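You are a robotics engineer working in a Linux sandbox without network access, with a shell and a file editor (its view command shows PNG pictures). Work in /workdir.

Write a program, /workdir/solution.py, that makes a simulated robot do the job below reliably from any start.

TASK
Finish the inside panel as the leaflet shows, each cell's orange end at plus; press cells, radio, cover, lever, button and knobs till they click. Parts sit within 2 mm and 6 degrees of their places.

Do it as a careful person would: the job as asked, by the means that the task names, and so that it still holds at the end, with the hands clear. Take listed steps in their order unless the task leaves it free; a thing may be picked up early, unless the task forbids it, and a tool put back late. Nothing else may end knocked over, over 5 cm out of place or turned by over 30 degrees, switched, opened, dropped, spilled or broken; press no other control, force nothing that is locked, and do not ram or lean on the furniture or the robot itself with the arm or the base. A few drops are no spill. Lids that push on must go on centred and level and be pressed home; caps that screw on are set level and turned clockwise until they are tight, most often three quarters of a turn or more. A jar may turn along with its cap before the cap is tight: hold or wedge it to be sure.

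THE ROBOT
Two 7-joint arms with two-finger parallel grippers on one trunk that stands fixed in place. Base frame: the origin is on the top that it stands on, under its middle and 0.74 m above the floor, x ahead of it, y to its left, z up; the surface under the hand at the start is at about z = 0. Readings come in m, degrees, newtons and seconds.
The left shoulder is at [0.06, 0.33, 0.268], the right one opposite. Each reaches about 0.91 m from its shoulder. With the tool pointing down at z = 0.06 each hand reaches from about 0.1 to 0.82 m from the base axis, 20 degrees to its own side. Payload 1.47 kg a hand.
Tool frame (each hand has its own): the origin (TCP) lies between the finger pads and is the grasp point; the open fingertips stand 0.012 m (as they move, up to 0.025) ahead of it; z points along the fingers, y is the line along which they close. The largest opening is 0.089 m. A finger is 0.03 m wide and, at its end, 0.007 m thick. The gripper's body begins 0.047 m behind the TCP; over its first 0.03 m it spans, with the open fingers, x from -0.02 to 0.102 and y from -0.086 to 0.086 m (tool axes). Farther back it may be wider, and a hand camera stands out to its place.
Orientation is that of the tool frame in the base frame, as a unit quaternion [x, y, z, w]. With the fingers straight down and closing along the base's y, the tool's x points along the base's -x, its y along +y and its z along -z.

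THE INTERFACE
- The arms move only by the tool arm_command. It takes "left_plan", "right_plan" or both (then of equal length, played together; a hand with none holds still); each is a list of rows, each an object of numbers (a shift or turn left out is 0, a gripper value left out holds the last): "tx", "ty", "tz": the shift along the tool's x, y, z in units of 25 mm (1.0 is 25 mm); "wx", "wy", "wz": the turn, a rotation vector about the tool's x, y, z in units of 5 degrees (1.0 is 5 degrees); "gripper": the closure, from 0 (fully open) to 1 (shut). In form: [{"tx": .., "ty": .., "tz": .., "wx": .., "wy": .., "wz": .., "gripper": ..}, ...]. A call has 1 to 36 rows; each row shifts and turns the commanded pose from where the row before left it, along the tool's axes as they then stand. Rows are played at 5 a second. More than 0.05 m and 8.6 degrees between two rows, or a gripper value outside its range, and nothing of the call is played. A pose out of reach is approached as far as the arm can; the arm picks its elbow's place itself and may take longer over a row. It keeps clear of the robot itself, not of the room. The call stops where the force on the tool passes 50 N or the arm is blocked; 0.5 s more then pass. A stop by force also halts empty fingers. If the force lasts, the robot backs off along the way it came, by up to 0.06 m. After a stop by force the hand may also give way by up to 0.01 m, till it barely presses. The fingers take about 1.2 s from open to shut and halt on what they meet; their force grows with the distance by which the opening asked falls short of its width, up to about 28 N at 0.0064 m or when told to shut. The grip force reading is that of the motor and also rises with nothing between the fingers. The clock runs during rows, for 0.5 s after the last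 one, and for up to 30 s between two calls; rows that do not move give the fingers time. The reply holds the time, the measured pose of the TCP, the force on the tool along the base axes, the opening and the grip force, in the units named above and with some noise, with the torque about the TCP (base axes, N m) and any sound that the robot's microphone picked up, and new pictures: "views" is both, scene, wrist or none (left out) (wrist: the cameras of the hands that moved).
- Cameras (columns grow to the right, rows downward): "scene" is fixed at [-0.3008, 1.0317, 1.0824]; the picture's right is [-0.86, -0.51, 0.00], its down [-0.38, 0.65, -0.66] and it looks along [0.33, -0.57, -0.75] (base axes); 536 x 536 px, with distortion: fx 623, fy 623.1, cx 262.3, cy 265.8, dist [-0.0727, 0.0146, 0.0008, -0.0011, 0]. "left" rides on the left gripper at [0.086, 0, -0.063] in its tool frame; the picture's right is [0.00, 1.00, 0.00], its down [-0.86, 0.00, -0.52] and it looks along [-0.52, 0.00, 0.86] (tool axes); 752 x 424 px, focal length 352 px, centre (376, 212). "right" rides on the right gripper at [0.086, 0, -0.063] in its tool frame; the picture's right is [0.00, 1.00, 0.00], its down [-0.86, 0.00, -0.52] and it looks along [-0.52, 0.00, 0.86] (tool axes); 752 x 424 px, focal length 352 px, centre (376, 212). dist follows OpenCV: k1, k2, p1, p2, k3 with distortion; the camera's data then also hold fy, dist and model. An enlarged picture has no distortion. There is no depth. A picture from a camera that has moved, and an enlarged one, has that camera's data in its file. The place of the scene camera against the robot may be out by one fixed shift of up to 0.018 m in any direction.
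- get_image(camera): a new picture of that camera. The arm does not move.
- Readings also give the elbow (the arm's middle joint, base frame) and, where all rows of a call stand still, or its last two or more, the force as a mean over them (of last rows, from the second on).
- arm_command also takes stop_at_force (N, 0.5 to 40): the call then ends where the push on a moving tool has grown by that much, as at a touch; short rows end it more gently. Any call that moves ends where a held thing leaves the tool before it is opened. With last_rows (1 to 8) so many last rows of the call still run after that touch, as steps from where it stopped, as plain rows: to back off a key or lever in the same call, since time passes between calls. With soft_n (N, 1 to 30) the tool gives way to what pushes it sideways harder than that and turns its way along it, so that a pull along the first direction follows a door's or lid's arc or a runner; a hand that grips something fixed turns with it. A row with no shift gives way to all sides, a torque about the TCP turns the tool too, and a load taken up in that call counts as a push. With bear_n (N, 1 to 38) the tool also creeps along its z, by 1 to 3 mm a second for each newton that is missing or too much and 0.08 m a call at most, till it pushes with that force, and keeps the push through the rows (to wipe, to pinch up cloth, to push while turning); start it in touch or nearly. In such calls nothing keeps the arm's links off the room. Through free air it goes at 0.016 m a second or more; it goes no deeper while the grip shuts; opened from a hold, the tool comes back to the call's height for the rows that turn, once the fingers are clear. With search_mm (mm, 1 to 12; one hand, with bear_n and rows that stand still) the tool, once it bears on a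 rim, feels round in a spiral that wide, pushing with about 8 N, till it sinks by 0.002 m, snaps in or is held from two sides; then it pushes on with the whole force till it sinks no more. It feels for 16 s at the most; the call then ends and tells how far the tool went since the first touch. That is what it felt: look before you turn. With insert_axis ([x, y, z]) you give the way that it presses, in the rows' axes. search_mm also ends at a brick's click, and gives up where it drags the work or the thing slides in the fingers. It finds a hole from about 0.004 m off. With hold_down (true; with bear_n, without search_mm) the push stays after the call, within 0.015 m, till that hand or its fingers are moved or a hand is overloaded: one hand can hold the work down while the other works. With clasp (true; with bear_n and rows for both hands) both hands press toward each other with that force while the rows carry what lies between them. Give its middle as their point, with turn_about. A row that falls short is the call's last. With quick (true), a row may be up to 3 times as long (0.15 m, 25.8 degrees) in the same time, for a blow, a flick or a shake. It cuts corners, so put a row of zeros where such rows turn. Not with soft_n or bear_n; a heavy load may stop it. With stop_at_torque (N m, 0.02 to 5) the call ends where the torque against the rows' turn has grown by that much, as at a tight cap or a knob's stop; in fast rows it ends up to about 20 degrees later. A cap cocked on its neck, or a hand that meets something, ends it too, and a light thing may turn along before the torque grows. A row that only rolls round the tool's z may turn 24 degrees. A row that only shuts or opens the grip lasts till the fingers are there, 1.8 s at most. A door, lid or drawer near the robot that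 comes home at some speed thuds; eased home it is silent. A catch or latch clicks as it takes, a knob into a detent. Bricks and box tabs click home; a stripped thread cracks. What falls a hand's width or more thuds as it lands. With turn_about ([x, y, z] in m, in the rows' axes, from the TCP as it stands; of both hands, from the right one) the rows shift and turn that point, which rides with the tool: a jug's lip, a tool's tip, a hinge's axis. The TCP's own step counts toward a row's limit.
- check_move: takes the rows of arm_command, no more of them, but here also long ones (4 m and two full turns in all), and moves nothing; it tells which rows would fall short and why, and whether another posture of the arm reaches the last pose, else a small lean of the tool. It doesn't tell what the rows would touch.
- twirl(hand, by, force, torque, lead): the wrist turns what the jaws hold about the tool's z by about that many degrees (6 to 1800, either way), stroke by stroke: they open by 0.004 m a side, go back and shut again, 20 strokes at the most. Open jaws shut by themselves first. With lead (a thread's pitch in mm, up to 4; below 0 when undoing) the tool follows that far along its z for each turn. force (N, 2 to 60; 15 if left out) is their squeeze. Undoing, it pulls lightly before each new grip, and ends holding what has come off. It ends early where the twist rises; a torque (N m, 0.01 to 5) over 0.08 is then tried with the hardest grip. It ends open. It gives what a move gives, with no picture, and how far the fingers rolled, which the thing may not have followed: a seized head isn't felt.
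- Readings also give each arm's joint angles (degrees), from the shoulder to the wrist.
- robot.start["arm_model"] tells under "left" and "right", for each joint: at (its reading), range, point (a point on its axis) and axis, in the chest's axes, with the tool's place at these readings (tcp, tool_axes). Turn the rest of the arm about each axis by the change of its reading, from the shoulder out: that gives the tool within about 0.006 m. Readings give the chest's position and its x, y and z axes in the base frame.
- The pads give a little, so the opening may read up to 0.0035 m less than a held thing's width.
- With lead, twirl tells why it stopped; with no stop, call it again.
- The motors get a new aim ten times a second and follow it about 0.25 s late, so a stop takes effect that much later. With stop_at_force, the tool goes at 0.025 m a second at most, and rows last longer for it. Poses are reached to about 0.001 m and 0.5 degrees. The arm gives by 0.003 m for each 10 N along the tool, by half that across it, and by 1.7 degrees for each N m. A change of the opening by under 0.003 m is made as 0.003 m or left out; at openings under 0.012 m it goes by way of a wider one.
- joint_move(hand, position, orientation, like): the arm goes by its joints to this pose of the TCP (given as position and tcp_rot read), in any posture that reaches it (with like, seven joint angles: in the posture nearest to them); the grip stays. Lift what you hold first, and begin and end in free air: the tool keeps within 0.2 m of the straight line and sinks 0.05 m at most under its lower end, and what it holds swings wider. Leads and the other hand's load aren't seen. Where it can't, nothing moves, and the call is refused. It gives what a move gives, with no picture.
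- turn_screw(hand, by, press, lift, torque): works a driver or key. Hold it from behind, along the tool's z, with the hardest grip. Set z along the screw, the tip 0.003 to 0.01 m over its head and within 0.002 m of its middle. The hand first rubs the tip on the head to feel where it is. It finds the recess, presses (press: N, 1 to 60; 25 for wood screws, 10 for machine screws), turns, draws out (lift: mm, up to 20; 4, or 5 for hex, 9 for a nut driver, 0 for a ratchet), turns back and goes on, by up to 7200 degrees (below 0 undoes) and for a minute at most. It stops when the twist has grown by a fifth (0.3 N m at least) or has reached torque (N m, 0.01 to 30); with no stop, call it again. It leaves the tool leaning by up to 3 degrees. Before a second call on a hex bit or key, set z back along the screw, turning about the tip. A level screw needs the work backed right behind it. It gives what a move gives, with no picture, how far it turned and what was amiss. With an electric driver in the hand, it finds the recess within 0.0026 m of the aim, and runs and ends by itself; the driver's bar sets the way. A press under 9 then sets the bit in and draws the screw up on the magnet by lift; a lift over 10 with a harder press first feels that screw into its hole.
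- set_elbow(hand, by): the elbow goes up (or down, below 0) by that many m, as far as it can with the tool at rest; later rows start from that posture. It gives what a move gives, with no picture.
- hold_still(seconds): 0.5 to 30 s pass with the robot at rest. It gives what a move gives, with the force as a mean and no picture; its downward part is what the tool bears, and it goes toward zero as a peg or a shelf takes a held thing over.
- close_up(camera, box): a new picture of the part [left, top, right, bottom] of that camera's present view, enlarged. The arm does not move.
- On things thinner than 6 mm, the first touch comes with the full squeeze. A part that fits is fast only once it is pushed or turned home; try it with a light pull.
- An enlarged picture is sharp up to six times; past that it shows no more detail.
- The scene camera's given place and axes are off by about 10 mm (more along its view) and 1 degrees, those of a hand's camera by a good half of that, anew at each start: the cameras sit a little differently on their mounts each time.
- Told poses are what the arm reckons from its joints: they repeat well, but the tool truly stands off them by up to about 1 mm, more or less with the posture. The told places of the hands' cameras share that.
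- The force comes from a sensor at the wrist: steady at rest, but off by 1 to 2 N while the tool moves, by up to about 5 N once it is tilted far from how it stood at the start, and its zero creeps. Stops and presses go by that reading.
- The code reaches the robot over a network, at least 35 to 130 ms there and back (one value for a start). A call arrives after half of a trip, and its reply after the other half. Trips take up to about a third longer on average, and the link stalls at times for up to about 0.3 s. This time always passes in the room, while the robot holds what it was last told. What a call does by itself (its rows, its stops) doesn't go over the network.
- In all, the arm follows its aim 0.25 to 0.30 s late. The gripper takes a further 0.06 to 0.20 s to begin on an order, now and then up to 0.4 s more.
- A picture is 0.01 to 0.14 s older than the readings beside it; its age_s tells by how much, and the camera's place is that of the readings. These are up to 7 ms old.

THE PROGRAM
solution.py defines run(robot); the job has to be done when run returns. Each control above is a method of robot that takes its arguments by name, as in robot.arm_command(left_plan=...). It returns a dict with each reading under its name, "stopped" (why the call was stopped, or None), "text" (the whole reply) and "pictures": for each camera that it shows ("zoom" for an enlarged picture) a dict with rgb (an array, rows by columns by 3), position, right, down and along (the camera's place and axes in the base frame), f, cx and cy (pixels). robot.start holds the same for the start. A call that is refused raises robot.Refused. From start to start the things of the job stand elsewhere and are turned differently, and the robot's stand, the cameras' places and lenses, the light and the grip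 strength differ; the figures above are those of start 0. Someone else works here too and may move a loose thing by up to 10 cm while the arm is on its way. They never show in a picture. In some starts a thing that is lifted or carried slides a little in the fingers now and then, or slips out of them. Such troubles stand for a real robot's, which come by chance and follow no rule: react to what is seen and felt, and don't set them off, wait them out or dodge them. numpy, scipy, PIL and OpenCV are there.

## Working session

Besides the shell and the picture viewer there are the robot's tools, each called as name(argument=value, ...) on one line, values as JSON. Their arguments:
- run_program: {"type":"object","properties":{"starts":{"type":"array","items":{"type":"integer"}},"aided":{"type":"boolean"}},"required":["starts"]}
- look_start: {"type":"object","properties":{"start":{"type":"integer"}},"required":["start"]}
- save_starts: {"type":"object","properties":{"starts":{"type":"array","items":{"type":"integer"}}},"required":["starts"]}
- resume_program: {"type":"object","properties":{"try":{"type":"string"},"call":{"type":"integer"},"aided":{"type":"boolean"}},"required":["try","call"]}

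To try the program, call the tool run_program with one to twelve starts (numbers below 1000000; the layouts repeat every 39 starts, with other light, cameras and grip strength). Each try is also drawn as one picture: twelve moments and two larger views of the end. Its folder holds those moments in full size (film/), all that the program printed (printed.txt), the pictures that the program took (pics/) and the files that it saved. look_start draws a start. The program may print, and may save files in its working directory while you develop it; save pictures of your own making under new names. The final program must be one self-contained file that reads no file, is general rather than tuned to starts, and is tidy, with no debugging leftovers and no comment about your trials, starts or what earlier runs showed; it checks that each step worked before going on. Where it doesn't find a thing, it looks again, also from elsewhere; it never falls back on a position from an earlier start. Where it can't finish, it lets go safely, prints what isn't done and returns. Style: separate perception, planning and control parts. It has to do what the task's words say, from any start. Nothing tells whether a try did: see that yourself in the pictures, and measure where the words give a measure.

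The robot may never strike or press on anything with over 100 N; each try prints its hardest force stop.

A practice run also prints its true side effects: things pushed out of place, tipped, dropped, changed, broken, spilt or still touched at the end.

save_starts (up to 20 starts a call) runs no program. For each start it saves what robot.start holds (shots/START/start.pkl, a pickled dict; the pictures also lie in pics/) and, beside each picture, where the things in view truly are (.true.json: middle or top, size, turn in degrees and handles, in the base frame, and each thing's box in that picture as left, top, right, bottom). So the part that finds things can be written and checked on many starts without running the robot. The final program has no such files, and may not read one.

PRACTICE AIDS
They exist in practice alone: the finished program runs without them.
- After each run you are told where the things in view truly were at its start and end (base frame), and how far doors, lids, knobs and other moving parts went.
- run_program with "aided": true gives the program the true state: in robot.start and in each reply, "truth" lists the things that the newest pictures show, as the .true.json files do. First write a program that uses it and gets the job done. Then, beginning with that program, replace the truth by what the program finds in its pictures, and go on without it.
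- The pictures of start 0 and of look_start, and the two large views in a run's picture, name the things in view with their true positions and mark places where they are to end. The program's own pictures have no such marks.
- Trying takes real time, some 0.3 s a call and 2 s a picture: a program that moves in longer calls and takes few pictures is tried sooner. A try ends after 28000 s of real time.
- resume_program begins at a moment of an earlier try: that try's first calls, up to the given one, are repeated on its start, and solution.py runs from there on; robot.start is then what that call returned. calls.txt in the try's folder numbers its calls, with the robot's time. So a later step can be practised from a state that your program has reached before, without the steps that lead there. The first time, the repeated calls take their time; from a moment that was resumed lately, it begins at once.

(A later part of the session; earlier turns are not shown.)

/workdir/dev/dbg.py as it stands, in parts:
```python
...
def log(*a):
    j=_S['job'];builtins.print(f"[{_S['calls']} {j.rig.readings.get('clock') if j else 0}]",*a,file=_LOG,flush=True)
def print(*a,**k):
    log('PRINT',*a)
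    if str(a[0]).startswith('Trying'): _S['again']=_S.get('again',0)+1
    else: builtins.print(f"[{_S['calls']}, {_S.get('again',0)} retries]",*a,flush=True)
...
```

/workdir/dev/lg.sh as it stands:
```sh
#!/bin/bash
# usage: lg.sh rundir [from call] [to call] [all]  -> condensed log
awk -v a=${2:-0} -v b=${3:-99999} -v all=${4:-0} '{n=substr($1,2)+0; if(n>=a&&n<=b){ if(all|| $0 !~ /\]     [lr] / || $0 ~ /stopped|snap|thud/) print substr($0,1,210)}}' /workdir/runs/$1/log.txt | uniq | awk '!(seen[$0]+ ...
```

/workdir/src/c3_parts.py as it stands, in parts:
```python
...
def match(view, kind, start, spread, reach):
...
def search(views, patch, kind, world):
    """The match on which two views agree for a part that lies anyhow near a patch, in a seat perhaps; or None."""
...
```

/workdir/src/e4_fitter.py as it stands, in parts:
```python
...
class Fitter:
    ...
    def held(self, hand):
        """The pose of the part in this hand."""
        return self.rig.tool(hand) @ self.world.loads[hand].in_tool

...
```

```bash
cd /workdir && dev/lg.sh 031_start175 205 335 1 | grep -v "joint_move\|grip [01]\|plan_look\|rows[1368] " | cut -c1-190; grep -h -A9 "plan_press" runs/031_start17[2367]/log.txt | grep "snap" | awk '{print $5,$6,$7,$8,$9,$10,$11,$12}' | head -30
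```

```text
[205 393.5]   in hand cell [ 0.  -0.1  0.1  0.  -0.2  0.1] sup 0.71 0.79
[205 393.5] ADVANCE cell
[205 393.5]   plan_put 0s right cost 4.0 tilt 20 w 14.1 open 18 short 9 grip [  15.7   -0.2   24.3 -177.1   -0.2   30.8]
[210 398.7]   in hand cell [ 0.2 -0.  -0.2  0.   0.1 -0.2] sup 0.76 0.81
[210 398.7]   socket housing moved [ 0.1  0.1 -0.  -0.   0.   0.1] sup [0.74, 0.74] base [-0.4 -0.5 -0.3 -0.   0.1 -0.3] at [ 270.6 -271.5   29.8]
[212 403.8]   lowered to 8.99
[214 406.9] ADVANCE cell
[214 406.9]   plan_press 0s left cost 0.5 tilt 10 w 0.0 open 0 short 0.0 grip [  0.   -2.7  25.1 170.   -0.   -0. ]
[221 424.5]     l rows15 stop_at_force=14 p [ 271.  -277.9   59.7] e [0. 0. 0.] gap 0.0 F [ 0.4 -2.4  6. ]   
[222 426.6]     l rows7 stop_at_force=28 p [ 271.3 -277.7   55.2] e [0. 0. 0.] gap 0.0 F [ 0.6 -4.5 12.3]  snap 
[223 428.4] PRINT Trying again: the cell is not home.
[223 428.4] ADVANCE cell
[227 435.1]   look round True [([271.0, -272.0], [25.0, 50.0])]
[232 445.8]   search 17s [ 270.6 -271.5   35. ] [25. 50.] cell -> (0.67, array([ 270. , -270.6,   28. ]), 2, [2.0, 2.0])
[232 445.8] ADVANCE cell
[232 445.8]   plan_press 0s left cost 3.5 tilt 0 w 0.0 open 0 short 0.0 grip [ -0.    0.   24.3   0.  180.    0. ]
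[238 476.1]     l rows15 stop_at_force=14 p [ 272.2 -273.2   60.6] e [0. 0. 0.] gap 0.0 F [-1.3  2.4 10. ]   
[239 478.2]     l rows7 stop_at_force=28 p [ 272.8 -275.7   60.5] e [0. 0. 0.] gap 0.0 F [-0.8  4.1 25.7]   
[240 481.3]     l rows10 stop_at_force=40 p [ 272.5 -281.7   53.3] e [0. 0. 0.] gap 0.0 F [ 0.1 -1.2  1.1] stopped in row 10   
[241 482.8]     l rows4 stop_at_force=40 p [ 272.2 -280.4   53.2] e [0. 0. 0.] gap 0.0 F [  2.4 -14.4   8.2]   
[242 484.6] PRINT Trying again: the cell is not home.
[242 484.6] ADVANCE cell
[249 500.8]   look round True [([271.0, -271.0], [25.0, 50.0])]
[254 512.1]   search 17s [ 270.9 -271.1   35. ] [25. 50.] cell -> (0.65, array([ 270.7, -266.1,   32.4]), 1, [2.0, 2.0])
[254 512.1]   plan_take 1s None
[273 554.5] SURVEY 6s [('EASEL', [597.0, -126.0]), ('FIXTURE', [271.0, -150.0]), ('HOUSING', [271.0, -150.0]), ('PARTS_BOARD', [293.0, 169.0]), ('CELL_BOARD', [219.0, -487.0])] [([-58.0, 181
[273 554.5] ADVANCE cell
[275 563.6]   recognise 5s [ 240.4 -555.2] [17.7 50.6] ['cell', 'cassette'] -> ('cell', 1.01, False, array([ 240.4, -556. ,   12.1]), 0, 2.0)
[275 563.6]   plan_take 1s right cost 13.9 tilt 20 w 14.3 open 28 short 0.0 grip [  15.7    0.    25.3 -177.3   -0.    31.3]
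[279 572.7]   confirm cell [ 0.1  0.3 -0.1  0.  -0.1 -0.2] 1.01 [ 240.5 -555.7   11.9]
[281 577.0]     r rows9 stop_at_force=6 p [ 256.1 -551.8   39. ] e [ 0.8 -0.7 -0.2] gap 28.3 F [-0.6 -0.1 -0.2]   
[283 579.9]     r rows5 stop_at_force=3.5 p [ 256.  -551.7   36.1] e [ 0.7 -0.6  0.1] gap 17.7 F [-0.7  0.  -0.2]   
[287 584.4]   in hand cell [ 0.1  0.4 -0.  -0.   0.   0.7] sup 0.74 0.84
[287 584.4] ADVANCE cell
[287 584.4]   plan_put 0s right cost 4.0 tilt 20 w 14.1 open 18 short 9 grip [  16.3   -0.3   25.2 -177.    -1.4   31.3]
[292 589.2]   in hand cell [ 0.3 -0.  -0.2  0.1  0.  -0.1] sup 0.73 0.77
[292 589.2]   socket housing moved [-0.9  0.8 -0.  -0.   0.  -0.1] sup [0.73, 0.73] base [ 0.2  0.6 -0.3  0.   0.1 -0.3] at [ 270.2 -269.7   29.8]
[295 601.5]     r rows4 bear_n=6 search_mm=3.5 p [ 284.8 -270.4   68.6] e [0. 0. 0.] gap 14.1 F [-0.7 -0.2  1.3] stopped in row 4 (right hand): it sank and bears again, or is held from two s
[296 603.0]     r rows4 stop_at_force=18 p [ 285.9 -270.4   68. ] e [0. 0. 0.] gap 14.1 F [-5.2 -0.1 15.8]   
[297 605.6] PRINT Trying again: the cell jammed in its socket.
[297 605.6] ADVANCE cell
[297 605.6]   plan_put 0s right cost 4.0 tilt 20 w 14.1 open 18 short 9 grip [  15.9   -0.3   25.  -177.1   -1.4   31.4]
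[298 606.7]     r rows2  p [ 285.6 -271.4   88.2] e [-0.3 -0.8  0.1] gap 14.1 F [-0.5  0.1 -0.5]   
[300 606.7]   in hand cell [ 0.1  0.2 -0.4  0.1 -0.4 -0.8] sup 0.75 0.79
[300 606.7]   socket housing moved [-0.1 -0.8 -0.  -0.   0.   0. ] sup [0.7, 0.73] base [-0.3  0.2 -0.3 -0.   0.1 -0.1] at [ 269.5 -270.9   29.8]
[303 628.4]     r rows4 bear_n=6 search_mm=3.5 p [ 286.8 -264.7   66.2] e [0. 0. 0.] gap 14.1 F [0.3 0.2 2.7]   
[304 629.7]   lowered to 10.92
[306 633.6] ADVANCE cell
[306 633.6]   plan_press 0s right cost 2.2 tilt 10 w 0.0 open 0 short 0.0 grip [  0.   -2.7  25.1 170.   -0.   -0. ]
[311 642.4]     r rows15 stop_at_force=14 p [ 269.8 -273.5   63.4] e [0. 0. 0.] gap 0.0 F [-1.4 -0.9  3.5] stopped in row 14   
[313 646.5]     r rows9 stop_at_force=40 p [ 269.3 -274.8   60.1] e [0. 0. 0.] gap 0.0 F [-1.2 -3.5  5. ] stopped in row 8 (  
[314 648.1]     r rows5 stop_at_force=40 p [ 269.4 -275.1   58.6] e [0. 0. 0.] gap 1.1 F [-1.6 -2.7  6. ] stopped in row 5 (  
[315 649.9] PRINT Trying again: the cell is not home.
[315 649.9] ADVANCE cell
[318 654.1]   look round True [([270.0, -271.0], [25.0, 50.0])]
[321 657.1]   search 9s [ 269.5 -270.9   35. ] [25. 50.] cell -> (0.85, array([ 270.7, -258.6,   38.2]), 1, [2.0, 2.0])
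[321 657.1]   plan_take 1s right cost 20.1 tilt 18 w 14.3 open 28 short 0.0 grip [   4.3   -6.3   23.4 -164.4   -1.9   14.4]
[325 671.0]   confirm cell [ 1.3 -0.6  0.7 -0.  -0.7  0.3] 0.99 [ 272.  -259.1   39. ]
[327 675.2]     r rows9 stop_at_force=6 p [ 276.  -265.7   65.2] e [-0.2 -0.3  0.7] gap 28.9 F [-0.8 -1.1  2.1]   
[329 677.9]     r rows5 stop_at_force=3.5 p [ 276.5 -266.6   65.7] e [0. 0. 0.] gap 18.1 F [-1.3 -2.1  2.5] stopped in row 4 (  
[333 683.7]   !! arm_command the cell slipped out of the fingers
[333 683.7] PRINT Trying again: the cell slipped out of the fingers.
[333 683.7] ADVANCE cell
stop_at_force=14 p [271.1 71.2 60.6] e [0. 0.
stop_at_force=14 p [271. 51.7 61.2] e [0. 0.
stop_at_force=14 p [270.5 30.4 61.2] e [0. 0.
stop_at_force=14 p [271.4 7.5 60.6] e [0. 0.
stop_at_force=28 p [270. 265.5 76.9] e [0. 0.
stop_at_force=40 p [271.6 217.5 76.3] e [0. 0.
stop_at_force=14 p [270.7 71. 60.6] e [0. 0.
stop_at_force=14 p [271.8 50.3 60.6] e [0. 0.
stop_at_force=14 p [271.5 28.3 60.5] e [0. 0.
stop_at_force=14 p [273.2 5.8 60.3] e [0. 0.
stop_at_force=28 p [271. 39.3 76.9] e [0. 0.
stop_at_force=28 p [270.3 162.6 98.8] e [0. 0.
stop_at_force=28 p [270.4 162.3 106.1] e [0. 0.
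stop_at_force=28 p [271.1 219.2 76.6] e [0. 0.
stop_at_force=14 p [ 270. -128.2 61.4] e [0.
stop_at_force=14 p [ 271.3 -147.6 61.4] e [0.
stop_at_force=14 p [ 269.7 -171.9 61.4] e [0.
stop_at_force=14 p [ 271.3 -191.2 61.4] e [0.
stop_at_force=28 p [270.5 -37.4 98.6] e [0. 0.
stop_at_force=28 p [271.4 -39.3 106.3] e [0. 0.
stop_at_force=28 p [271.4 68.2 76.7] e [0. 0.
stop_at_force=28 p [271.1 18.4 76.9] e [0. 0.
stop_at_force=14 p [270.9 -28.9 61.2] e [0. 0.
stop_at_force=14 p [270.5 -50.4 61.5] e [0. 0.
stop_at_force=14 p [271. -72. 61.4] e [0. 0.
stop_at_force=14 p [272.1 -91.7 60.7] e [0. 0.
stop_at_force=28 p [270.8 60.6 98.6] e [0. 0.
stop_at_force=28 p [270.4 62.1 105.8] e [0. 0.
stop_at_force=40 p [270.1 118.2 76.1] e [0. 0.
```

```bash
cd /workdir && dev/lg.sh 031_start171 258 300 1 | cut -c1-200; grep -n "def seat_under" -A22 src/c3_parts.py; ls runs/031_start171/v02[6-9]*.jpg | xargs -n1 basename | tr '\n' ' '
```

```text
[258 472.3]     r grip 0.59 p [355.3 153.4 179.2] e [ 0.1  0.2 -0.2] gap 35.6 F [-0.3  1.1 -0.5]   
[259 473.5]     r joint_move p [319.8 151.5  95.1] e [-0.3 -0.  -0.5] gap 35.6 F [-0.9  0.9 -0.5]   
[261 473.5]   confirm cassette [ 0.2 -0.1 -0.1  0.   0.1 -0.1] 0.92 [320.4 151.4   8.8]
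[262 475.5]     r rows4  p [320.5 151.5  72.1] e [0.1 0.1 0.6] gap 35.6 F [-0.5  0.4  0. ]   
[263 478.0]     r rows9 stop_at_force=6 p [320.5 151.7  35.1] e [ 0.1  0.3 -0.4] gap 35.6 F [-0.7  0.8 -0.1]   
[264 479.6]     r grip 1.00 p [320.5 151.8  35.3] e [ 0.1  0.4 -0.2] gap 21.6 F [-0.7  0.9  0. ]   
[265 481.9]     r rows8  p [320.9 152.3  90. ] e [ 0.4  0.5 -0.3] gap 21.6 F [-0.4  0.8 -0.5]   
[266 481.9]   in hand cassette [ 0.  -0.4  0.4 -0.  -0.7 -0.7] sup 0.84 0.85
[266 481.9] ADVANCE cassette
[266 481.9]   plan_put 0s right cost 1.4 tilt 1 w 21.6 open 26 short 0 grip [  -0.     0.3   35.8  126.5 -127.4    0.8]
[267 484.7]     r joint_move p [ 399.2 -175.2  361.8] e [-0.1 -0.6 -0. ] gap 21.6 F [-0.7  0.3 -1. ]   
[268 487.7]     r joint_move p [ 308.3 -608.3  361.7] e [ 0.8  0.8 -0.1] gap 21.6 F [-1.   0.8 -0.9]   
[269 489.4]     r joint_move p [ 103.6 -831.3  366.3] e [-0.5 -0.3  0.3] gap 21.6 F [-0.6  0.6 -0.4]   
[270 490.6]     l joint_move p [-70.1 815.5 365.6] e [ 0.6 -0.4 -0.4] gap 88.8 F [-0.3 -0.2 -0.1]   
[271 493.8]     r joint_move p [ 431.7 -358.8  362.1] e [-0.4 -0.9  0.3] gap 21.6 F [-0.8  0.4 -0.7]   
[272 496.4]     r joint_move p [220.6 211.  100.5] e [-0.5 -0.3 -0.3] gap 21.6 F [-0.9  0.1 -0.7]   
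[273 498.4]     r rows3  p [220.9 211.5  87.1] e [-0.2  0.2  0.3] gap 21.6 F [-0.5  0.4 -0.6]   
[275 498.4]   in hand cassette [0.3 0.  2.5 0.  0.7 0.2] sup 0.86 0.82
[276 500.4]     r rows3  p [221.  211.9 101.5] e [-0.1  0.6  0.7] gap 21.6 F [-1.1  0.4 -0.4]   
[276 500.4] PRINT Trying again: the cassette has moved in the fingers.
[276 500.4] ADVANCE cassette
[276 500.4]   plan_put 0s right cost 1.5 tilt 0 w 21.6 open 26 short 0 grip [   0.     0.4   38.3  127.  -127.5   -0. ]
[277 503.1]     r joint_move p [ 431.4 -365.4  362.4] e [-0.1 -0.2  0.6] gap 21.6 F [-0.6  0.8 -0.5]   
[278 506.2]     r joint_move p [ 105.2 -830.8  366.1] e [1.1 0.2 0.1] gap 21.6 F [-1.   0.5 -0.6]   
[280 510.6]   !! joint_move the cassette slipped out of the fingers
[280 510.6] PRINT Trying again: the cassette slipped out of the fingers.
[280 510.6] ADVANCE cassette
[280 510.6]   plan_look 0s right cost 3.7 tilt 5 w 88.8 open 89 short 0.0 grip [ 399.  -671.   179.4  172.5  -46.2    7.5]
[281 514.0]     r grip 0.00 p [ 365.  -650.3  362.9] e [0. 0. 0.] gap 88.8 F [-0.6  0.6 -0.5]   
[282 515.4]     l joint_move p [105.6 830.9 366.5] e [ 2.2 -0.3  0.5] gap 88.8 F [0. 0. 0.]   
[283 516.7]     r joint_move p [ 398.8 -671.   179.5] e [-0.2  0.   0.1] gap 88.8 F [-1.   0.7 -0.3]   
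[284 516.7]   look round True [([370.0, -654.0], [33.0, 34.0])]
[285 516.7]   plan_look 0s right cost 3.8 tilt 5 w 88.8 open 89 short 0.0 grip [ 386.7 -624.8  179.4 -153.6  -88.7   -6.7]
[286 520.1]     r joint_move p [ 386.6 -624.9  179.9] e [-0.1 -0.1  0.5] gap 88.8 F [-0.3  0.8 -0.4]   
[287 520.1]   search 27s [ 369.8 -654.1    0. ] [32.9 34.1] cassette -> None
[287 520.1]   plan_look 0s right cost 3.8 tilt 5 w 88.8 open 89 short 0.0 grip [ 352.9 -683.4  179.4   87.8 -152.1    3.8]
[288 552.4]     r joint_move p [ 353.1 -683.   179.9] e [0.2 0.4 0.5] gap 88.8 F [-0.7  0.8 -0.6]   
[289 552.4]   search 81s [ 369.8 -654.1    0. ] [32.9 34.1] cassette -> None
[289 552.4]   plan_look 1s left cost 5.2 tilt 10 w 88.8 open 89 short 0.0 grip [107.  574.9 165.1 122.  122.  -10.7]
[290 584.9]     r joint_move p [ 103.8 -831.2  366.6] e [-0.3 -0.2  0.6] gap 88.8 F [-0.5  1.1  0.2]   
[291 586.7]     l joint_move p [109.1 574.1 165.3] e [ 2.1 -0.8  0.2] gap 88.8 F [-0.3  0.3  0.7]   
[292 586.7]   recognise 5s [107. 500.] [20. 22.] ['button', 'thumb knob'] -> ('thumb knob', 0.84, False, array([110.7, 498.7,  18. ]), 0, None)
[292 586.7]   plan_look 0s left cost 3.7 tilt 5 w 88.8 open 89 short 0.0 grip [ 184.   664.8  179.4 -124.7 -124.7   -5.4]
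[293 593.7]     l joint_move p [186.1 664.8 179.6] e [2.1 0.  0.2] gap 88.8 F [0.  0.4 0.5]   
[294 593.7]   recognise 5s [184. 631.] [18. 24.] ['privacy knob', 'button'] -> ('privacy knob', 0.96, False, array([185.5, 630.8,  18. ]), 0, None)
[294 593.7]   plan_look 1s left cost 3.7 tilt 5 w 88.8 open 89 short 0.0 grip [ 385.3  509.9  179.4 -172.5  -46.2   -7.5]
[295 601.5]     l joint_move p [387.4 509.2 179.2] e [ 2.1 -0.7 -0.2] gap 88.8 F [0.  0.1 0.1]   
[296 601.5]   recognise 5s [356. 493.] [58. 96.] ['lever'] -> ('lever', 0.71, False, array([354.7, 490.4,   9.5]), 20, None)
[297 610.3]     l joint_move p [260.7  33.9 353.9] e [1.  0.2 0.4] gap 88.8 F [0.  0.  0.7]   
[299 612.5]     l joint_move p [418.1 324.  353.8] e [0.9 0.1 0.3] gap 88.8 F [ 0.  -0.1  0.3]   
195:def seat_under(kind, T, world):
196-    """The free seat that a part lies squarely in or just above, if any."""
197-    for seat in (seat @ spin for seat in world.free_seats(kind) for spin in kind.turns):
198-        distance, angle = apart(world.housing.pose @ seat, T)
199-        if norm((T - world.housing.pose @ seat)[:2, 3]) < 2 and angle < 9 and distance < kind.lead:
200-            return seat
201-    return None
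202-
203-
204-def possible(found, world):
205-    """Whether a part can be there: it neither hangs in the air nor lies inside something, other than its socket."""
206-    kind, points = found.kind, carry(found.pose, np.r_[found.kind.shape.points[::7], found.kind.shape.corners])
207-    over = points[:, 2] - world.ground_under(points)
208-    ends = [found.pose] + ([found.pose @ kind.badge.flip] if kind.badge else [])
209-    return over.min() < 4 and over.max(axis=0).min() > -4 or any(
210-        norm((T - world.housing.pose @ seat)[:2, 3]) < 6 and abs(T[2, 2]) > 0.85 and T[2, 3] > HOUSING_TOP + seat[2, 3] - 3
211-        for T in ends for seat in world.free_seats(kind))
212-
213-
214-def search(views, patch, kind, world):
215-    """The match on which two views agree for a part that lies anyhow near a patch, in a seat perhaps; or None."""
216-    place, reach = patch.pose[:2, 3], STRAY_REACH if patch.stray else 10 + abs(kind.shape.radius - norm(patch.size) / 2)
217-    levels = world.level_at(place + np.r_[circle(reach, 8), circle(2 * reach, 16)])
v0261_pre_cassette.jpg v0266_in_cassette.jpg v0275_in_cassette.jpg v0287_sea0_cassette.jpg v0287_sea1_cassette.jpg v0289_sea0_cassette.jpg v0289_sea1_cassette.jpg v0292_rec_thumb_knob.jpg v0294_rec_privacy_knob.jpg v0296_rec_lever.jpg 
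```

```bash
cd /workdir && cat > dev/t_carry.py <<'E'
import re,glob,sys
for f in sorted(glob.glob(sys.argv[1]+'/log.txt')):
    out=[];held={};kind=None;cur=None
    for l in open(f):
        m=re.search(r'ADVANCE (.*)',l)
        if m: kind=m[1]
        m=re.match(r'\[(\d+) ([\d.]+)\]     ([lr]) (\S+) (.*?)p \[(.*?)\].*gap ([\d.]+)',l)
        if not m: continue
        n,t,h,what,rest,p,gap=m.groups();p=[float(x) for x in p.split()];gap=float(gap)
        if what=='grip':
            if rest.startswith('1.00') and gap>2: held[h]=[kind,n,float(t),0,0]
            elif h in held:
                k=held.pop(h)
                if k[3]>200: out.append(f"{k[0]}@{k[1]} z{k[3]:.0f} m{k[4]} {float(t)-k[2]:.0f}s")
        elif h in held and what=='joint_move':
            held[h][3]=max(held[h][3],p[2]);held[h][4]+=1
    print(f.split('/')[-2][-3:],' | '.join(out))
E
python dev/t_carry.py 'runs/031*'; python dev/t_carry.py 'runs/029*'
```

```text
166 radio@47 z253 m2 26s | thumb knob@456 z250 m3 21s
168 cassette@286 z218 m2 20s | button@361 z234 m2 18s | thumb knob@414 z366 m6 31s
169 
170 radio@51 z217 m2 28s | button@342 z255 m4 23s | privacy knob@371 z226 m2 17s | thumb knob@394 z362 m3 32s
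171 cassette@264 z366 m7 34s
172 cassette@254 z341 m6 23s | thumb knob@446 z226 m2 20s
173 radio@48 z209 m2 27s | cassette@253 z366 m5 42s | button@339 z366 m5 27s | privacy knob@407 z227 m2 14s
174 button@384 z339 m2 29s
175 
176 cell@132 z366 m5 27s | cell@197 z317 m3 18s | button@350 z232 m2 19s
177 cassette@268 z212 m2 14s | button@350 z208 m2 17s | thumb knob@406 z366 m4 33s
179 carrier@91 z366 m5 44s | button@346 z232 m2 24s
117 cassette@254 z216 m2 19s | button@317 z287 m3 18s
120 button@334 z296 m2 17s
121 radio@55 z377 m3 24s | carrier@124 z288 m2 17s | carrier@160 z257 m2 23s | cell@262 z287 m5 22s
123 cell@137 z231 m4 17s | cell@229 z345 m4 20s | lever@336 z219 m2 19s
124 carrier@89 z366 m5 31s | button@345 z293 m5 22s
125 radio@48 z366 m6 26s | lever@386 z243 m2 17s
126 cell@211 z366 m5 26s
127 radio@47 z236 m2 28s | cassette@277 z363 m7 32s
128 radio@49 z208 m2 24s | lever@306 z288 m2 19s | button@443 z288 m2 25s | privacy knob@479 z219 m2 18s | thumb knob@510 z362 m3 20s
139 radio@47 z212 m2 25s | radio@58 z366 m5 42s | cell@132 z378 m4 19s | cell@184 z358 m4 17s | cassette@279 z362 m3 18s | thumb knob@425 z366 m5 33s
142 cell@120 z366 m5 24s | cell@158 z366 m4 22s | cassette@273 z311 m2 17s | button@431 z270 m4 22s | privacy knob@466 z314 m2 18s | thumb knob@494 z238 m2 19s
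147 lever@317 z240 m6 45s | button@415 z330 m2 26s
```

```bash
cd /workdir && dev/lg.sh 031_start175 500 600 1 | grep -v "^  *File\|^    " | cut -c1-200 | tail -32; grep -n "no free way" -B12 -A3 runs/031_start174/log.txt | cut -c1-180
```

```text
[558 1435.7]     r joint_move p [ 244.  -162.9  323.7] e [0.4 0.2 0.3] gap 88.3 F [-0.4  0.6  0.4]   
[559 1438.6]     r joint_move p [ 360.  -626.4  395.8] e [-0.2 -0.3  0.5] gap 88.3 F [-0.5  0.7  0.3]   
[560 1440.4]     r joint_move p [ 103.  -830.7  366.2] e [-0.9  0.4  0. ] gap 88.3 F [-0.3  0.2  0.4]   
[561 1442.4]     l joint_move p [505.  542.9 321.5] e [ 0.8 -0.1 -0.2] gap 88.7 F [ 0.2  0.6 -0.8]   
[562 1444.5]     l joint_move p [444.1  74.  179.1] e [-0.2 -0.1 -0.3] gap 88.7 F [ 0.1  1.1 -0.7]   
[563 1444.5]   recognise 6s [415.  91.] [ 42. 102.] ['lever', 'cover'] -> ('lever', 0.79, False, array([411.6,  90.5,   9.6]), 20, None)
[563 1444.5]   plan_look 1s left cost 7.8 tilt 20 w 88.8 open 89 short 0.0 grip [ -64.5 -140.   280.7   -0.  -160.    -0. ]
[564 1453.8]     l joint_move p [136.7 -35.1 362.5] e [ 0.  -0.1  0.5] gap 88.7 F [ 0.   0.7 -0.9]   
[565 1455.1]     l joint_move p [ -64.7 -139.5  280.6] e [-0.2  0.5 -0.1] gap 88.7 F [ 0.  1. -1.]   
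[566 1455.1]   recognise 32s [ -55. -140.] [  6. 156.] ['spindle', 'lever', 'cell', 'cover', 'thumb knob', 'button', 'cassette', 'privacy knob'] -> None
[566 1455.1]   search 15s [ -55. -140.    0.] [  6. 156.] cell -> None
[566 1455.1]   plan_look 0s left cost 16.4 tilt 10 w 88.8 open 89 short 0.0 grip [ -17.5 -198.1  165.1  151.1   87.3  -13.2]
[567 1487.1]     l joint_move p [  10.2 -115.3  296.6] e [-0.4 -0.1 -0.3] gap 88.7 F [ 0.2  0.7 -0.8]   
[568 1491.9]     l joint_move p [122.3 107.4 179.5] e [-0.4 -0.1 -0.2] gap 88.7 F [ 0.3  0.9 -1. ]   
[569 1494.5]     l joint_move p [ -17.  -198.   165.2] e [0.5 0.1 0.1] gap 88.7 F [ 0.5  0.8 -1.2]   
[570 1494.5]   recognise 16s [ -55. -263.] [ 6. 18.] ['spindle', 'button', 'thumb knob', 'privacy knob', 'cell', 'cassette', 'lever'] -> None
[570 1494.5]   plan_look 1s left cost 13.7 tilt 20 w 88.8 open 89 short 0.0 grip [ -50.2 -148.4  182.6  -81.  -140.4  -14.3]
[571 1515.5]     l joint_move p [310.1  49.4 184.7] e [-0.4 -0.5 -0.3] gap 88.7 F [ 0.5  0.8 -0.9]   
[572 1519.0]     l joint_move p [343.6 572.  361.6] e [ 0.4 -0.9 -0.4] gap 88.7 F [ 0.4  0.8 -1.1]   
[573 1520.7]     l joint_move p [103.1 831.3 365.7] e [-0.7  0.1 -0.5] gap 88.7 F [ 0.6  1.2 -0.9]   
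[574 1522.7]     r joint_move p [ -69.2 -815.5  366.3] e [1.  0.4 0.1] gap 88.3 F [-0.6  0.1 -0.1]   
[575 1528.9]     l joint_move p [356.7 556.1 362.2] e [-0.9  1.   0.2] gap 88.7 F [ 0.6  0.6 -0.9]   
[576 1532.2]     l joint_move p [287.2  34.6 361.7] e [ 0.2  0.7 -0.3] gap 88.7 F [ 0.6  1.1 -1.1]   
[577 1534.0]     l joint_move p [ -46.  -148.3  282. ] e [-0.3  0.4 -0.1] gap 88.7 F [ 0.3  0.7 -0.7]   
[578 1535.0]     l joint_move p [ -49.9 -148.   183.1] e [0.3 0.4 0.5] gap 88.7 F [ 0.4  0.6 -0.5]   
[579 1535.0]   recognise 33s [ -55. -140.] [  6. 156.] ['spindle', 'lever', 'cell', 'cover', 'thumb knob', 'button', 'cassette', 'privacy knob'] -> None
[579 1535.0]   search 39s [ -55. -140.    0.] [  6. 156.] cell -> None
[580 1566.8]     r joint_move p [ -48.4 -820.3  367. ] e [-0.2  0.3  0.1] gap 88.3 F [-0.6  0.4  0.1]   
[581 1568.1]     r joint_move p [ 207.8 -871.4  318.5] e [ 1.1  0.5 -0.6] gap 88.3 F [-0.5  0.9  0.2]   
[582 1570.1]     r joint_move p [ 104.5 -830.7  366.5] e [0.6 0.4 0.3] gap 88.3 F [-0.8  0.3  0.2]   
[582 1570.1] Traceback (most recent call last):
[582 1570.1] PRINT end clock 1570.1 cpu 854 wall 2951
483-[403 781.7]     r joint_move p [221.3 213.5 135.4] e [ 0.5  0.7 -0.4] gap 0.0 F [-0.4  0.5  0.7]   
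484-[404 782.9]     r rows3  p [220.9 212.9 113.6] e [ 0.1  0.1 -0.2] gap 0.0 F [-0.2  0.7  0.4]   
485-[405 785.5]     r rows9 stop_at_force=14 p [220.9 213.5 107.1] e [0. 0. 0.] gap 0.0 F [-0.3  0.5  1.4] stopped in row 9 (  
486-[406 787.7]     r rows8 stop_at_force=28 p [220.9 213.8 106.6] e [0. 0. 0.] gap 0.0 F [-3.6 -8.6 24.5]   
487-[407 789.8]     r rows10 stop_at_force=40 p [221.2 213.6 106.2] e [0. 0. 0.] gap 0.0 F [-0.1 -0.1  2.7] stopped in row 8 ( snap 
488-[408 791.6]     r rows6  p [221.  212.9 160.2] e [-0.1 -0.7 -1. ] gap 0.0 F [-0.2  0.6  0.2]   
489-[408 791.6]   pressed; clicks 1
490-[408 791.6] ADVANCE privacy knob
491-[408 791.6]   plan_take 9s left cost 25.2 tilt 0 w 8.2 open 22 short 0.0 grip [ -0.    0.   38.6   0.  180.    0. ]
492-[409 802.7]     l grip 0.75 p [-70.2 816.1 366.1] e [ 0.3  0.1 -0.1] gap 22.4 F [-0.6 -0.3 -0.3]   
493-[410 805.2]     r joint_move p [ 430.5 -372.5  361.8] e [-0.2 -0.4 -0.2] gap 0.0 F [-0.2  0.5  0.3]   
494-[411 807.7]     r joint_move p [ 103.6 -831.   365.8] e [-0.5  0.  -0.4] gap 0.0 F [-0.2  0.5  0. ]   
495:[411 807.7] PRINT Trying again: no free way for the left arm.
496-[411 807.7] ADVANCE privacy knob
497-[411 807.7]   plan_take 11s right cost 26.7 tilt 30 w 22.6 open 37 short 0.0 grip [   0.    11.1   38.2  110.4 -110.4   29.6]
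498-[412 833.2]     r grip 0.59 p [ 104.4 -830.6  366.1] e [ 0.3  0.4 -0.1] gap 37.0 F [-0.3  0.5  0.2]   
```

```bash
cd /workdir && cat src/c2_chart.py src/c3_parts.py
```

```text
# ======================================================================================
# Perception: a chart of the table, the furniture on it and the patches that may be parts
# ======================================================================================

MAT_SPREAD, BOARD_SPREAD = np.array([0.13, 0.07, 0.5]), np.array([0.2, 0.16, 0.7])


def find_mount(views, gaps):
    """The camera's true pose on its hand, from pictures of the fingers at several gaps."""
    sights = [(view.placed(CAMERA), finger_shape(round(gap, 1), True)) for view, gap in zip(views, gaps)]
    fit = max((fit_shape(sights, CAMERA @ shift(0, y, z) @ inverse(CAMERA), (7, 7, 10, 0.7, 0.7, 0.7), CAMERA, 9, 150)
               for y in (-6, 6) for z in (-15, 0, 15)), key=lambda fit: fit.support)
    fit = fit_shape(sights, fit.pose, (2, 2, 2, 0.6, 0.6, 0.6), fit.pose @ CAMERA, 1.5)
    return inverse(fit.pose) @ CAMERA, fit.support


def unlike(view, ground, spread):
    """How far each pixel's colour is from that of the ground around it; under 1 it counts as ground."""
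    if ground.sum() < 200:
        return np.full(ground.shape, 9.0)
    colour, ground = view.colour[::4, ::4], ground[::4, ::4]
    usual = background = np.median(colour[ground], axis=0)
    for tolerance in (2.2, 1.0):
        weight = (ground & (norm((colour - background) / spread) < tolerance))[..., None]
        sums = cv2.GaussianBlur(np.dstack([colour * weight, weight]).astype(np.float32), (0, 0), 8 * view.focal / FOCAL)
        background = (sums[..., :3] + 0.002 * usual) / (sums[..., 3:] + 0.002)
    return norm((view.colour - cv2.resize(background, view.size)) / spread)


def foreign(view, furniture):
    """For each pixel: 0 where it looks like the mat or a board, 1 where it doesn't, NaN where neither is to be seen."""
    placed = [(thing.shape, thing.pose) for thing in furniture]
    boards = view.cover([item for item in placed if item[0] in BOARDS], 3)
    free = ~view.cover([item for item in placed if item[0] not in BOARDS] + view.blockers, 3)
    blue = view.colour[..., 0] > 0.35
    away = unlike(view, free & blue & ~boards, MAT_SPREAD)
    away = np.where(boards, np.minimum(away, unlike(view, free & boards & ~blue, BOARD_SPREAD)), away)
    return np.where(free, np.clip(away - 0.6, 0, 1), np.nan).astype(np.float32)


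class Chart:
    """The table from above as some views show it, leaving out what the given things explain."""
    PITCH, CORNER, SIZE = 2.0, np.array([-200, -960]), (510, 960)

    def __init__(self, views, things, level=8.0):
        places = np.stack(np.indices(self.SIZE), axis=-1) * self.PITCH + self.CORNER
        places = np.dstack([places, np.full(self.SIZE, level)])
        self.seen, self.strange = np.zeros(self.SIZE), np.zeros(self.SIZE)
        self.hues = {hue: np.zeros(self.SIZE) for hue in HUES}
        for view in views:
            pixels = view.project(places)
            strange = view.sample(foreign(view, things), pixels)
            weight = (np.isfinite(strange) & view.holds(pixels, 2)) * unit(view.eye - places)[..., 2] ** 4
            strange = np.nan_to_num(strange) * weight
            self.seen += weight
            self.strange += strange
            for hue, total in self.hues.items():
                total += HUES[hue](view.sample(view.colour, pixels)) * strange
        self.share = self.strange / np.maximum(self.seen, 1e-6)
        self.bare = (self.seen > 0) & (self.share < 0.3)

    def place(self, cells):
        return np.asarray(cells) * self.PITCH + self.CORNER

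    def inside(self, outline):
        cells = ((outline - self.CORNER) / self.PITCH).round().astype(np.int32)
        return cv2.fillConvexPoly(np.zeros(self.SIZE, np.uint8), cv2.convexHull(cells[:, ::-1].copy()), 1) > 0

    def table(self):
        """The outline of the mat."""
        regions, _ = ndimage.label(ndimage.binary_opening(self.bare, iterations=4))
        areas = np.bincount(regions.ravel())[1:]
        places = self.place(np.argwhere(np.isin(regions, 1 + np.flatnonzero(areas > 0.1 * areas.max()))))
        return places[ConvexHull(places).vertices]

    def patches(self, table, keen=False):
        """What may be parts; when keen, fainter and smaller spots count too."""
        strange = (self.share > (0.3 if keen else 0.55)) & ndimage.binary_erosion(self.inside(table), iterations=3)
        strange = ndimage.binary_opening(ndimage.binary_closing(strange), np.ones((2, 2) if keen else (3, 3)))
        regions, count = ndimage.label(strange)
        found = []
        for region in (regions == k for k in range(1, count + 1)):
            if region.sum() * self.PITCH ** 2 > (60 if keen else 110):
                place, size, angle = cv2.minAreaRect(self.place(np.argwhere(region)).astype(np.float32))
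                hues = {hue: total[region].sum() / self.strange[region].sum() for hue, total in self.hues.items()}
                found.append(Patch(shift(*place) @ turn(Z, angle), size, hues))
        return found


def best_rectangle(evidence, size, rim=12):
    """Where on the chart a rectangle with evidence inside and none around it lies best."""
    small = cv2.resize(evidence.astype(np.float32), None, fx=0.5, fy=0.5, interpolation=cv2.INTER_AREA)
    pitch, best = 2 * Chart.PITCH, (-np.inf, None)
    half = int(norm(np.add(size, 2 * rim)) / 2 / pitch) + 1
    grid = np.stack(np.mgrid[-half:half + 1, -half:half + 1], axis=-1) * pitch
    for angle in range(-90, 90, 3):
        beyond = (np.abs(grid @ turn(Z, angle)[:2, :2]) - np.divide(size, 2)).max(axis=-1)
        inner, ring = beyond < 0, (beyond >= 0) & (beyond < rim)
        border = inner & (beyond > -rim)
        scores = cv2.filter2D(small, -1, inner / inner.sum() + 0.5 * (border / border.sum() - ring / ring.sum()),
                              borderType=cv2.BORDER_CONSTANT)
        cell = np.unravel_index(scores.argmax(), scores.shape)
        if scores[cell] > best[0]:
            best = scores[cell], shift(*(np.multiply(cell, pitch) + Chart.PITCH / 2 + Chart.CORNER)) @ turn(Z, angle)
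    return best


def find_furniture(views, known):
    """The table's outline, and those of the easel, the fixture and the two boards that are newly found."""
    chart = Chart(views, known, level=5)
    table = chart.table()
    evidence = np.where(chart.inside(table), np.where(chart.seen > 0, 2 * chart.share - 1, 0), -0.2)
    things = []
    for shape, height in ((EASEL, 0), (FIXTURE, HOUSING_TOP), (PARTS_BOARD, 0), (CELL_BOARD, 0)):
        if any(thing.shape is shape for thing in known):
            continue
        score, T = best_rectangle(evidence, (shape.high - shape.low)[:2])
        fits = []
        for angle in (0, 180):
            start = T @ turn(Z, angle) @ shift(*-shape.middle[:2], height)
            if shape is not EASEL or start[0, 0] > 0:
                sights = [(view, HOUSING if shape is FIXTURE else shape) for view in views]
                fits.append(fit_shape(sights, start, (6, 6, 0, 0, 0, 2), reach=10))
        fit = max(fits, key=lambda fit: fit.support)
        if score > 0.8:
            things += [Thing(shape, fit.pose)] + [Thing(HOUSING, fit.pose)] * (shape is FIXTURE)
            evidence[chart.inside(carry(fit.pose, shape.corners)[:, :2])] = -1
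    return table, things
# ======================================================================================
# Perception: which part lies at a place, and how
# ======================================================================================

def turned_down(direction):
    return pose(rotation=Rotation.align_vectors([-Z], [direction])[0].as_matrix())


def poses_on_level(kind, downs):
    """The part with each direction that makes a difference pointing down, its middle over the origin."""
    distinct = []
    for down in downs:
        if all((carry(kind.turns, down) @ other).max() < 0.96 for other in distinct):
            distinct.append(down)
    return [shift(*-carry(T, kind.shape.middle)[:2], -carry(T, kind.shape.corners)[:, 2].min()) @ T
            for T in map(turned_down, distinct)]


@functools.cache
def resting_poses(kind):
    """The ways in which a part can lie on a level surface."""
    corners = kind.shape.corners - kind.filling.mean(axis=0)
    faces = ConvexHull(corners).equations
    tipped = unit(at_height(circle(0.1, 12), -1))
    return poses_on_level(kind, [down for *down, offset in faces[np.argsort(-faces[:, 3])]
                                 if (corners @ (tipped @ turned_down(down)[:3, :3]).T).max(axis=0).min() > 0.02 - offset])


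@functools.cache
def leaning_poses(kind, count=110):
    """The ways in which it can lie against something, evenly spread."""
    heights, angles = np.linspace(-0.99, 0.99, count), np.arange(count) * np.pi * (3 - np.sqrt(5))
    return poses_on_level(kind, np.c_[np.sqrt(1 - heights[:, None] ** 2) * np.c_[np.cos(angles), np.sin(angles)], heights])


def ring_round(mask, width):
    return (cv2.dilate(mask.astype(np.uint8), np.ones((2 * width + 1,) * 2)) > 0) & ~mask


def evidence_picture(view):
    """Three layers: two for the way in which an edge runs at each pixel, one for whether it is foreign."""
    down, right = np.gradient(cv2.GaussianBlur(view.tone, (0, 0), 0.9), axis=(0, 1))
    doubled = np.dstack([(down ** 2 - right ** 2).sum(axis=2), -2 * (down * right).sum(axis=2)])
    slope = np.sqrt(norm(doubled))
    plain = slope / (slope + 5) * (1 - view.taken)
    layers = np.dstack([unit(doubled) * plain[..., None], np.nan_to_num(view.foreign, nan=0.5) * (1 - view.taken)])
    return cv2.GaussianBlur(layers.astype(np.float32), (0, 0), 1.8)


def template(view, shape, T):
    """What the evidence picture should show of a shape at this pose."""
    index, rim = shape.seen_from(carry(inverse(T), view.eye))
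    points = carry(T, shape.points[index])
    pixels = view.project(points)
    x, y = ((view.project(points + shape.tangents[index] @ T[:3, :3].T * 0.1) - pixels) * (1 + rim[:, None])).T
    lengths = np.hypot(x, y) + 1e-9
    layers = np.zeros((*view.size[::-1], 3), np.float32)
    columns, rows = np.clip(pixels.round().astype(int), 0, view.size - 1).T
    np.add.at(layers[..., :2], (rows, columns), np.c_[x * x - y * y, 2 * x * y] / lengths[:, None] / lengths.sum())
    inside = view.cover([(shape, T)])
    ring = ring_round(inside, 4)
    layers[..., 2] = 0.5 * (inside / inside.sum() - ring / ring.sum())
    return layers


def guesses(view, kind, rests, place, reach):
    """Rough poses for a part that lies in one of the given ways within reach of a place, the likeliest first."""
    pitch = kind.shape.radius / 40
    slack = int(reach / pitch)
    near = view.window(place + 10 * Z, pitch, 54)
    picture = evidence_picture(view.window(place + 10 * Z, pitch, 54 + slack))
    found = []
    for rest in rests:
        middle = near.on_level(near.size // 2, place[2] + carry(rest, kind.shape.middle)[2])
        period = 360 // kind.order if abs(rest[2, :3] @ kind.axis) > 0.99 else 360
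        trials = []
        for yaw in range(0, period, 10):
            T = shift(*middle[:2], place[2]) @ turn(Z, yaw) @ rest
            scores = cv2.matchTemplate(picture, template(near, kind.shape, T), cv2.TM_CCORR)
            for _ in range(3 if slack > 60 else 1):
                _, score, _, corner = cv2.minMaxLoc(scores)
                cv2.circle(scores, corner, 40, -9, cv2.FILLED)
                trials.append((score, yaw, shift(*near.on_level(near.size // 2 + corner - slack, middle[2]) - middle) @ T))
        for handicap in (0, 0.05, 0.1):
            if trials:
                score, yaw, T = max(trials, key=lambda trial: trial[0])
                found.append((score - handicap, T))
                trials = [trial for trial in trials if 25 < (trial[1] - yaw) % period < period - 25
                          or norm(carry(trial[2] - T, kind.shape.middle)) > 0.8 * kind.shape.radius]
    return [T for _, T in sorted(found, key=lambda guess: -guess[0])]


def badge_evidence(view, kind, T):
    """Up to 1 each for seeing the part's badge where the pose has it and for missing it at the other end."""
    total = 0.0
    for sign, end in ((1, T), (-1, T @ kind.badge.flip)):
        points = carry(end, kind.badge.points)
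        seen = view.holds(view.project(points)) & ~view.blocked(points, 0.5)
        seen &= ~kind.shape.hides(carry(inverse(T), points), carry(inverse(T), view.eye), -0.02)
        pixels = view.project(points[seen])
        if seen.mean() > 0.2 and np.linalg.eigvalsh(np.cov(pixels.T))[0] > 2:
            colour = view.sample(view.colour, pixels)
            shown = 5 * (HUES[kind.badge.hue](colour).mean() if kind.badge.hue else norm(colour[:, ::2].std(axis=0)))
            total += sign * np.clip(2 * shown - 1, -1, 1)
    return total


def standing_out(view, kind, T):
    """Up to 0.25 where the pose covers what is foreign; less for each hue that the part shouldn't or should have."""
    inside = view.cover([(kind.shape, T)])
    ring = ring_round(inside, int(3 * view.focal / view.depth(T[:3, 3])) + 1)
    within, around = (np.r_[np.nan_to_num(view.foreign[mask & (view.taken == 0)], nan=unknown), [0.5] * 50].mean()
                      for mask, unknown in ((inside, 0.75), (ring, 0.25)))
    colour = view.colour[inside & (view.taken == 0)]
    shares = {hue: test(colour).sum() / max(len(colour), 1) for hue, test in HUES.items()}
    wrong = sum(share < 0.08 if hue == kind.hue else hue != 'blue' and share > 0.15 for hue, share in shares.items())
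    return 0.25 * (within - around) - 0.3 * wrong


@dataclass
class Match:
    kind: Kind
    pose: np.ndarray
    quality: float              # above GOOD_MATCH for a part that is really there
    weight: float               # grows with how much of the picture the part explains
    leaning: bool = False


GOOD_MATCH = 0.6
STRAY_REACH = 40.0


def match(view, kind, start, spread, reach):
    fit = fit_shape([(view, kind.shape)], start, spread, shift(*carry(start, kind.shape.middle)), reach, most=250)
    if not fit.length:
        return Match(kind, start, 0.0, 0.0)
    points = carry(fit.pose, kind.shape.points[kind.shape.seen_from(carry(inverse(fit.pose), view.eye))[0]])
    in_sight = (view.holds(view.project(points)) & ~view.blocked(points)).mean()
    quality = ((fit.support + fit.outline) / 2 + standing_out(view, kind, fit.pose)) * min(1, in_sight / 0.4)
    return Match(kind, kind.upright(fit.pose), quality, np.sqrt(fit.length) * (quality - 0.35))


def heaviest(matches, count):
    return sorted(matches, key=lambda found: -found.weight)[:count]


def laid_down(view, found, world):
    """The match with the part resting on the level under it, in the way that is nearest to how it seemed."""
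    kind, middle = found.kind, carry(found.pose, found.kind.shape.middle)
    downs = -np.concatenate([rest @ kind.turns for rest in resting_poses(kind)])[:, 2, :3] @ found.pose[:3, :3].T
    down = downs[downs[:, 2].argmin()]
    if kind.order > 4 and 5 < tilt_of(found.pose[:3, :3] @ kind.axis) < 175:
        across = unit(np.cross(found.pose[:3, :3] @ kind.axis, Z))
        down = unit(down - across * (down @ across))
    T = shift(*middle) @ turned_down(down) @ shift(*-middle) @ found.pose
    corners = carry(T, kind.shape.corners)
    low = corners[:, 2].min()
    level = np.median(world.level_at(corners[corners[:, 2] < low + 1, :2]))
    start = shift(*view.on_level(view.project(middle), middle[2] + level - low) - middle) @ T
    return match(view, kind, start, (1, 1, 0.2, 0.3, 0.3, 2), 1.5)


def settled(view, found, world):
    """A rough match made exact: the part rests on the level under it, unless it plainly leans on something."""
    kind, lying = found.kind, laid_down(view, found, world)
    leaning = match(view, kind, lying.pose, (2, 2, 2, 6, 6, 4), kind.shape.radius / 6)
    leaning = match(view, kind, leaning.pose, (1, 1, 1, 3, 3, 2), 2)
    lying, = heaviest([lying, laid_down(view, leaning, world)], 1)
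    uneven = np.ptp(world.ground_under(carry(lying.pose, kind.shape.points[::7]))) > 1.5
    tilted = tilt_of((leaning.pose @ inverse(lying.pose))[:3, 2]) > (2 if uneven else 4)
    return replace(leaning, leaning=True) if tilted and leaning.quality > lying.quality + (0.04 if uneven else 0.12) else lying


def recognise(view, patch, kinds, world):
    """The best match in one view for one of the kinds resting at a patch, or None."""
    place = np.r_[patch.pose[:2, 3], world.level_at(patch.pose[None, :2, 3])]
    rough = [match(view, kind, T, (2, 2, 0.3, 0.3, 0.3, 5), kind.shape.radius / 8) for kind in kinds
             for T in guesses(view, kind, resting_poses(kind), place, 10 + abs(kind.shape.radius - norm(patch.size) / 2))[:7]]
    exact = [settled(view, found, world) for found in heaviest(rough, 3)]
    return max((found for found in exact if found.quality > GOOD_MATCH), key=lambda found: found.weight, default=None)


def pinned_down(found, view, across):
    """A match from one view, its distance and its tilt set right by a view from another side."""
    kind, middle = found.kind, carry(found.pose, found.kind.shape.middle)
    ray, sights = unit(middle - view.eye), [(view, kind.shape), (across, kind.shape)]
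    frames = [shift(*middle + way * ray) @ inverse(turned_down(ray)) for way in (0, -10, 10, -20, 20, -30, 30)]
    fit = max((fit_shape(sights, shift(*frame[:3, 3] - middle) @ found.pose, (1, 1, 5, 4, 4, 2), frame, 6, most=120)
               for frame in frames), key=lambda fit: fit.support)
    fit = fit_shape(sights, fit.pose, (2, 2, 2, 5, 5, 5), shift(*carry(fit.pose, kind.shape.middle)), 2.5, most=250)
    both = [match(each, kind, fit.pose, (0.5, 0.5, 0.5, 0, 0, 0), 1) for each in (view, across)]
    return Match(kind, kind.upright(fit.pose), np.mean([m.quality for m in both]), sum(m.weight for m in both), True)


def seat_under(kind, T, world):
    """The free seat that a part lies squarely in or just above, if any."""
    for seat in (seat @ spin for seat in world.free_seats(kind) for spin in kind.turns):
        distance, angle = apart(world.housing.pose @ seat, T)
        if norm((T - world.housing.pose @ seat)[:2, 3]) < 2 and angle < 9 and distance < kind.lead:
            return seat
    return None


def possible(found, world):
    """Whether a part can be there: it neither hangs in the air nor lies inside something, other than its socket."""
    kind, points = found.kind, carry(found.pose, np.r_[found.kind.shape.points[::7], found.kind.shape.corners])
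    over = points[:, 2] - world.ground_under(points)
    ends = [found.pose] + ([found.pose @ kind.badge.flip] if kind.badge else [])
    return over.min() < 4 and over.max(axis=0).min() > -4 or any(
        norm((T - world.housing.pose @ seat)[:2, 3]) < 6 and abs(T[2, 2]) > 0.85 and T[2, 3] > HOUSING_TOP + seat[2, 3] - 3
        for T in ends for seat in world.free_seats(kind))


def search(views, patch, kind, world):
    """The match on which two views agree for a part that lies anyhow near a patch, in a seat perhaps; or None."""
    place, reach = patch.pose[:2, 3], STRAY_REACH if patch.stray else 10 + abs(kind.shape.radius - norm(patch.size) / 2)
    levels = world.level_at(place + np.r_[circle(reach, 8), circle(2 * reach, 16)])
    levels = (levels.min(), levels.max()) if np.ptp(levels) > 15 else (np.median(levels),)
    seats = [shift(z=height) @ world.housing.pose @ seat @ spin for seat in world.free_seats(kind)
             for height in np.linspace(0, kind.lead, 3) for spin in kind.turns[:1 if kind.order > 4 else 2]]
    seats = [T for T in seats if norm(T[:2, 3] - place) < reach + kind.shape.radius]
    best, ways = Match(kind, np.eye(4), 0.0, 0.0), [(resting_poses(kind), 12), (leaning_poses(kind), 20)]
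    for (rests, count), (view, across) in itertools.product(ways[:len(patch.looks) - 1], (views[::-1], views)):
        starts = [T for level in levels for T in guesses(view, kind, rests, np.r_[place, level], reach)[:count]]
        rough = [match(view, kind, T, (2, 2, 2, 7, 7, 6), kind.shape.radius / 5) for T in starts + seats]
        exact = [pinned_down(found, view, across) for found in heaviest(rough, 4)]
        best, = heaviest([found for found in exact if possible(found, world)] + [best], 1)
        if best.quality > GOOD_MATCH + 0.1:
            break
    if best.quality < GOOD_MATCH:
        return None
    lying = laid_down(views[-1], best, world)
    near = norm(carry(lying.pose, kind.shape.corners) - carry(best.pose, kind.shape.corners)).max() < 4
    return lying if near and lying.quality > best.quality - 0.08 else best


def right_way_round(views, found):
    """The match, turned end for end if the badge says so; None if the views don't tell."""
    if not found.kind.badge:
        return found
    evidence = sum(badge_evidence(view, found.kind, found.pose) for view in views)
    if abs(evidence) < 0.4:
        return None
    turned = found.pose @ (found.kind.badge.flip if evidence < 0 else np.eye(4))
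    return replace(found, pose=match(views[-1], found.kind, turned, (0.5, 0.5, 0.2, 0.3, 0.3, 1), 1).pose)


def confirm(view, thing):
    """The pose of a loose part as a new view shows it, or None if it is no longer there."""
    spread = (2, 2, 1, 2, 2, 2) if thing.leaning else (3, 3, 0.2, 0.3, 0.3, 3)
    found = match(view, thing.kind, thing.pose, spread, 6)
    turned = thing.kind.badge and badge_evidence(view, thing.kind, found.pose) < -0.4
    return found.pose if found.quality > GOOD_MATCH - (0.15 if thing.leaning else 0.08) and not turned else None


def find_in_hand(view, tool, load, slack=1.0):
    """The pose in the tool of a held part, which may have slid or swivelled between the pads."""
    pads = tool @ shift(z=tip_reach(load.width) - 4)
    sights, start = [(view, load.kind.shape)], tool @ load.in_tool
    held = fit_shape(sights, start, np.array([0.6, 0.3, 0.6, 0.5, 3, 2]) * slack, pads, 2.5 * slack)
    slid = fit_shape(sights, start, (4, 0.3 * slack, 4, 0.5 * slack, 12, 2), pads, 12)
    slid = fit_shape(sights, slid.pose, (1, 0.3, 1, 0.5, 3, 2), pads, 2.5)
    return inverse(tool) @ (slid if slid.support > held.support + 0.1 else held).pose


def find_socket(views, housing, seat, base=None):
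    """Where a seat lies, from ever closer views of the housing and of the part that forms its socket, if any."""
    for view, doubt in zip(views, (2.0, 0.7)):
        fit = fit_shape([(view, HOUSING)], housing, np.array([1, 1, 0, 0, 0, 0.2]) * doubt,
                        housing @ shift(y=seat[1, 3]), 2 * doubt)
        housing = fit.pose if fit.support > 0.25 else housing
    if base is None:
        return housing, housing @ seat
    view = copy.copy(views[-1])
    view.blockers = [(shape, T) for shape, T in view.blockers if shape is not base.kind.shape]
    start = housing @ base.seat
    fit = fit_shape([(view, base.shape)], start, (0.5, 0.5, 0.1, 0.1, 0.1, 0.7), housing @ seat, 1.5)
    return housing, (fit.pose if fit.support > 0.4 else start) @ inverse(base.seat) @ seat
```

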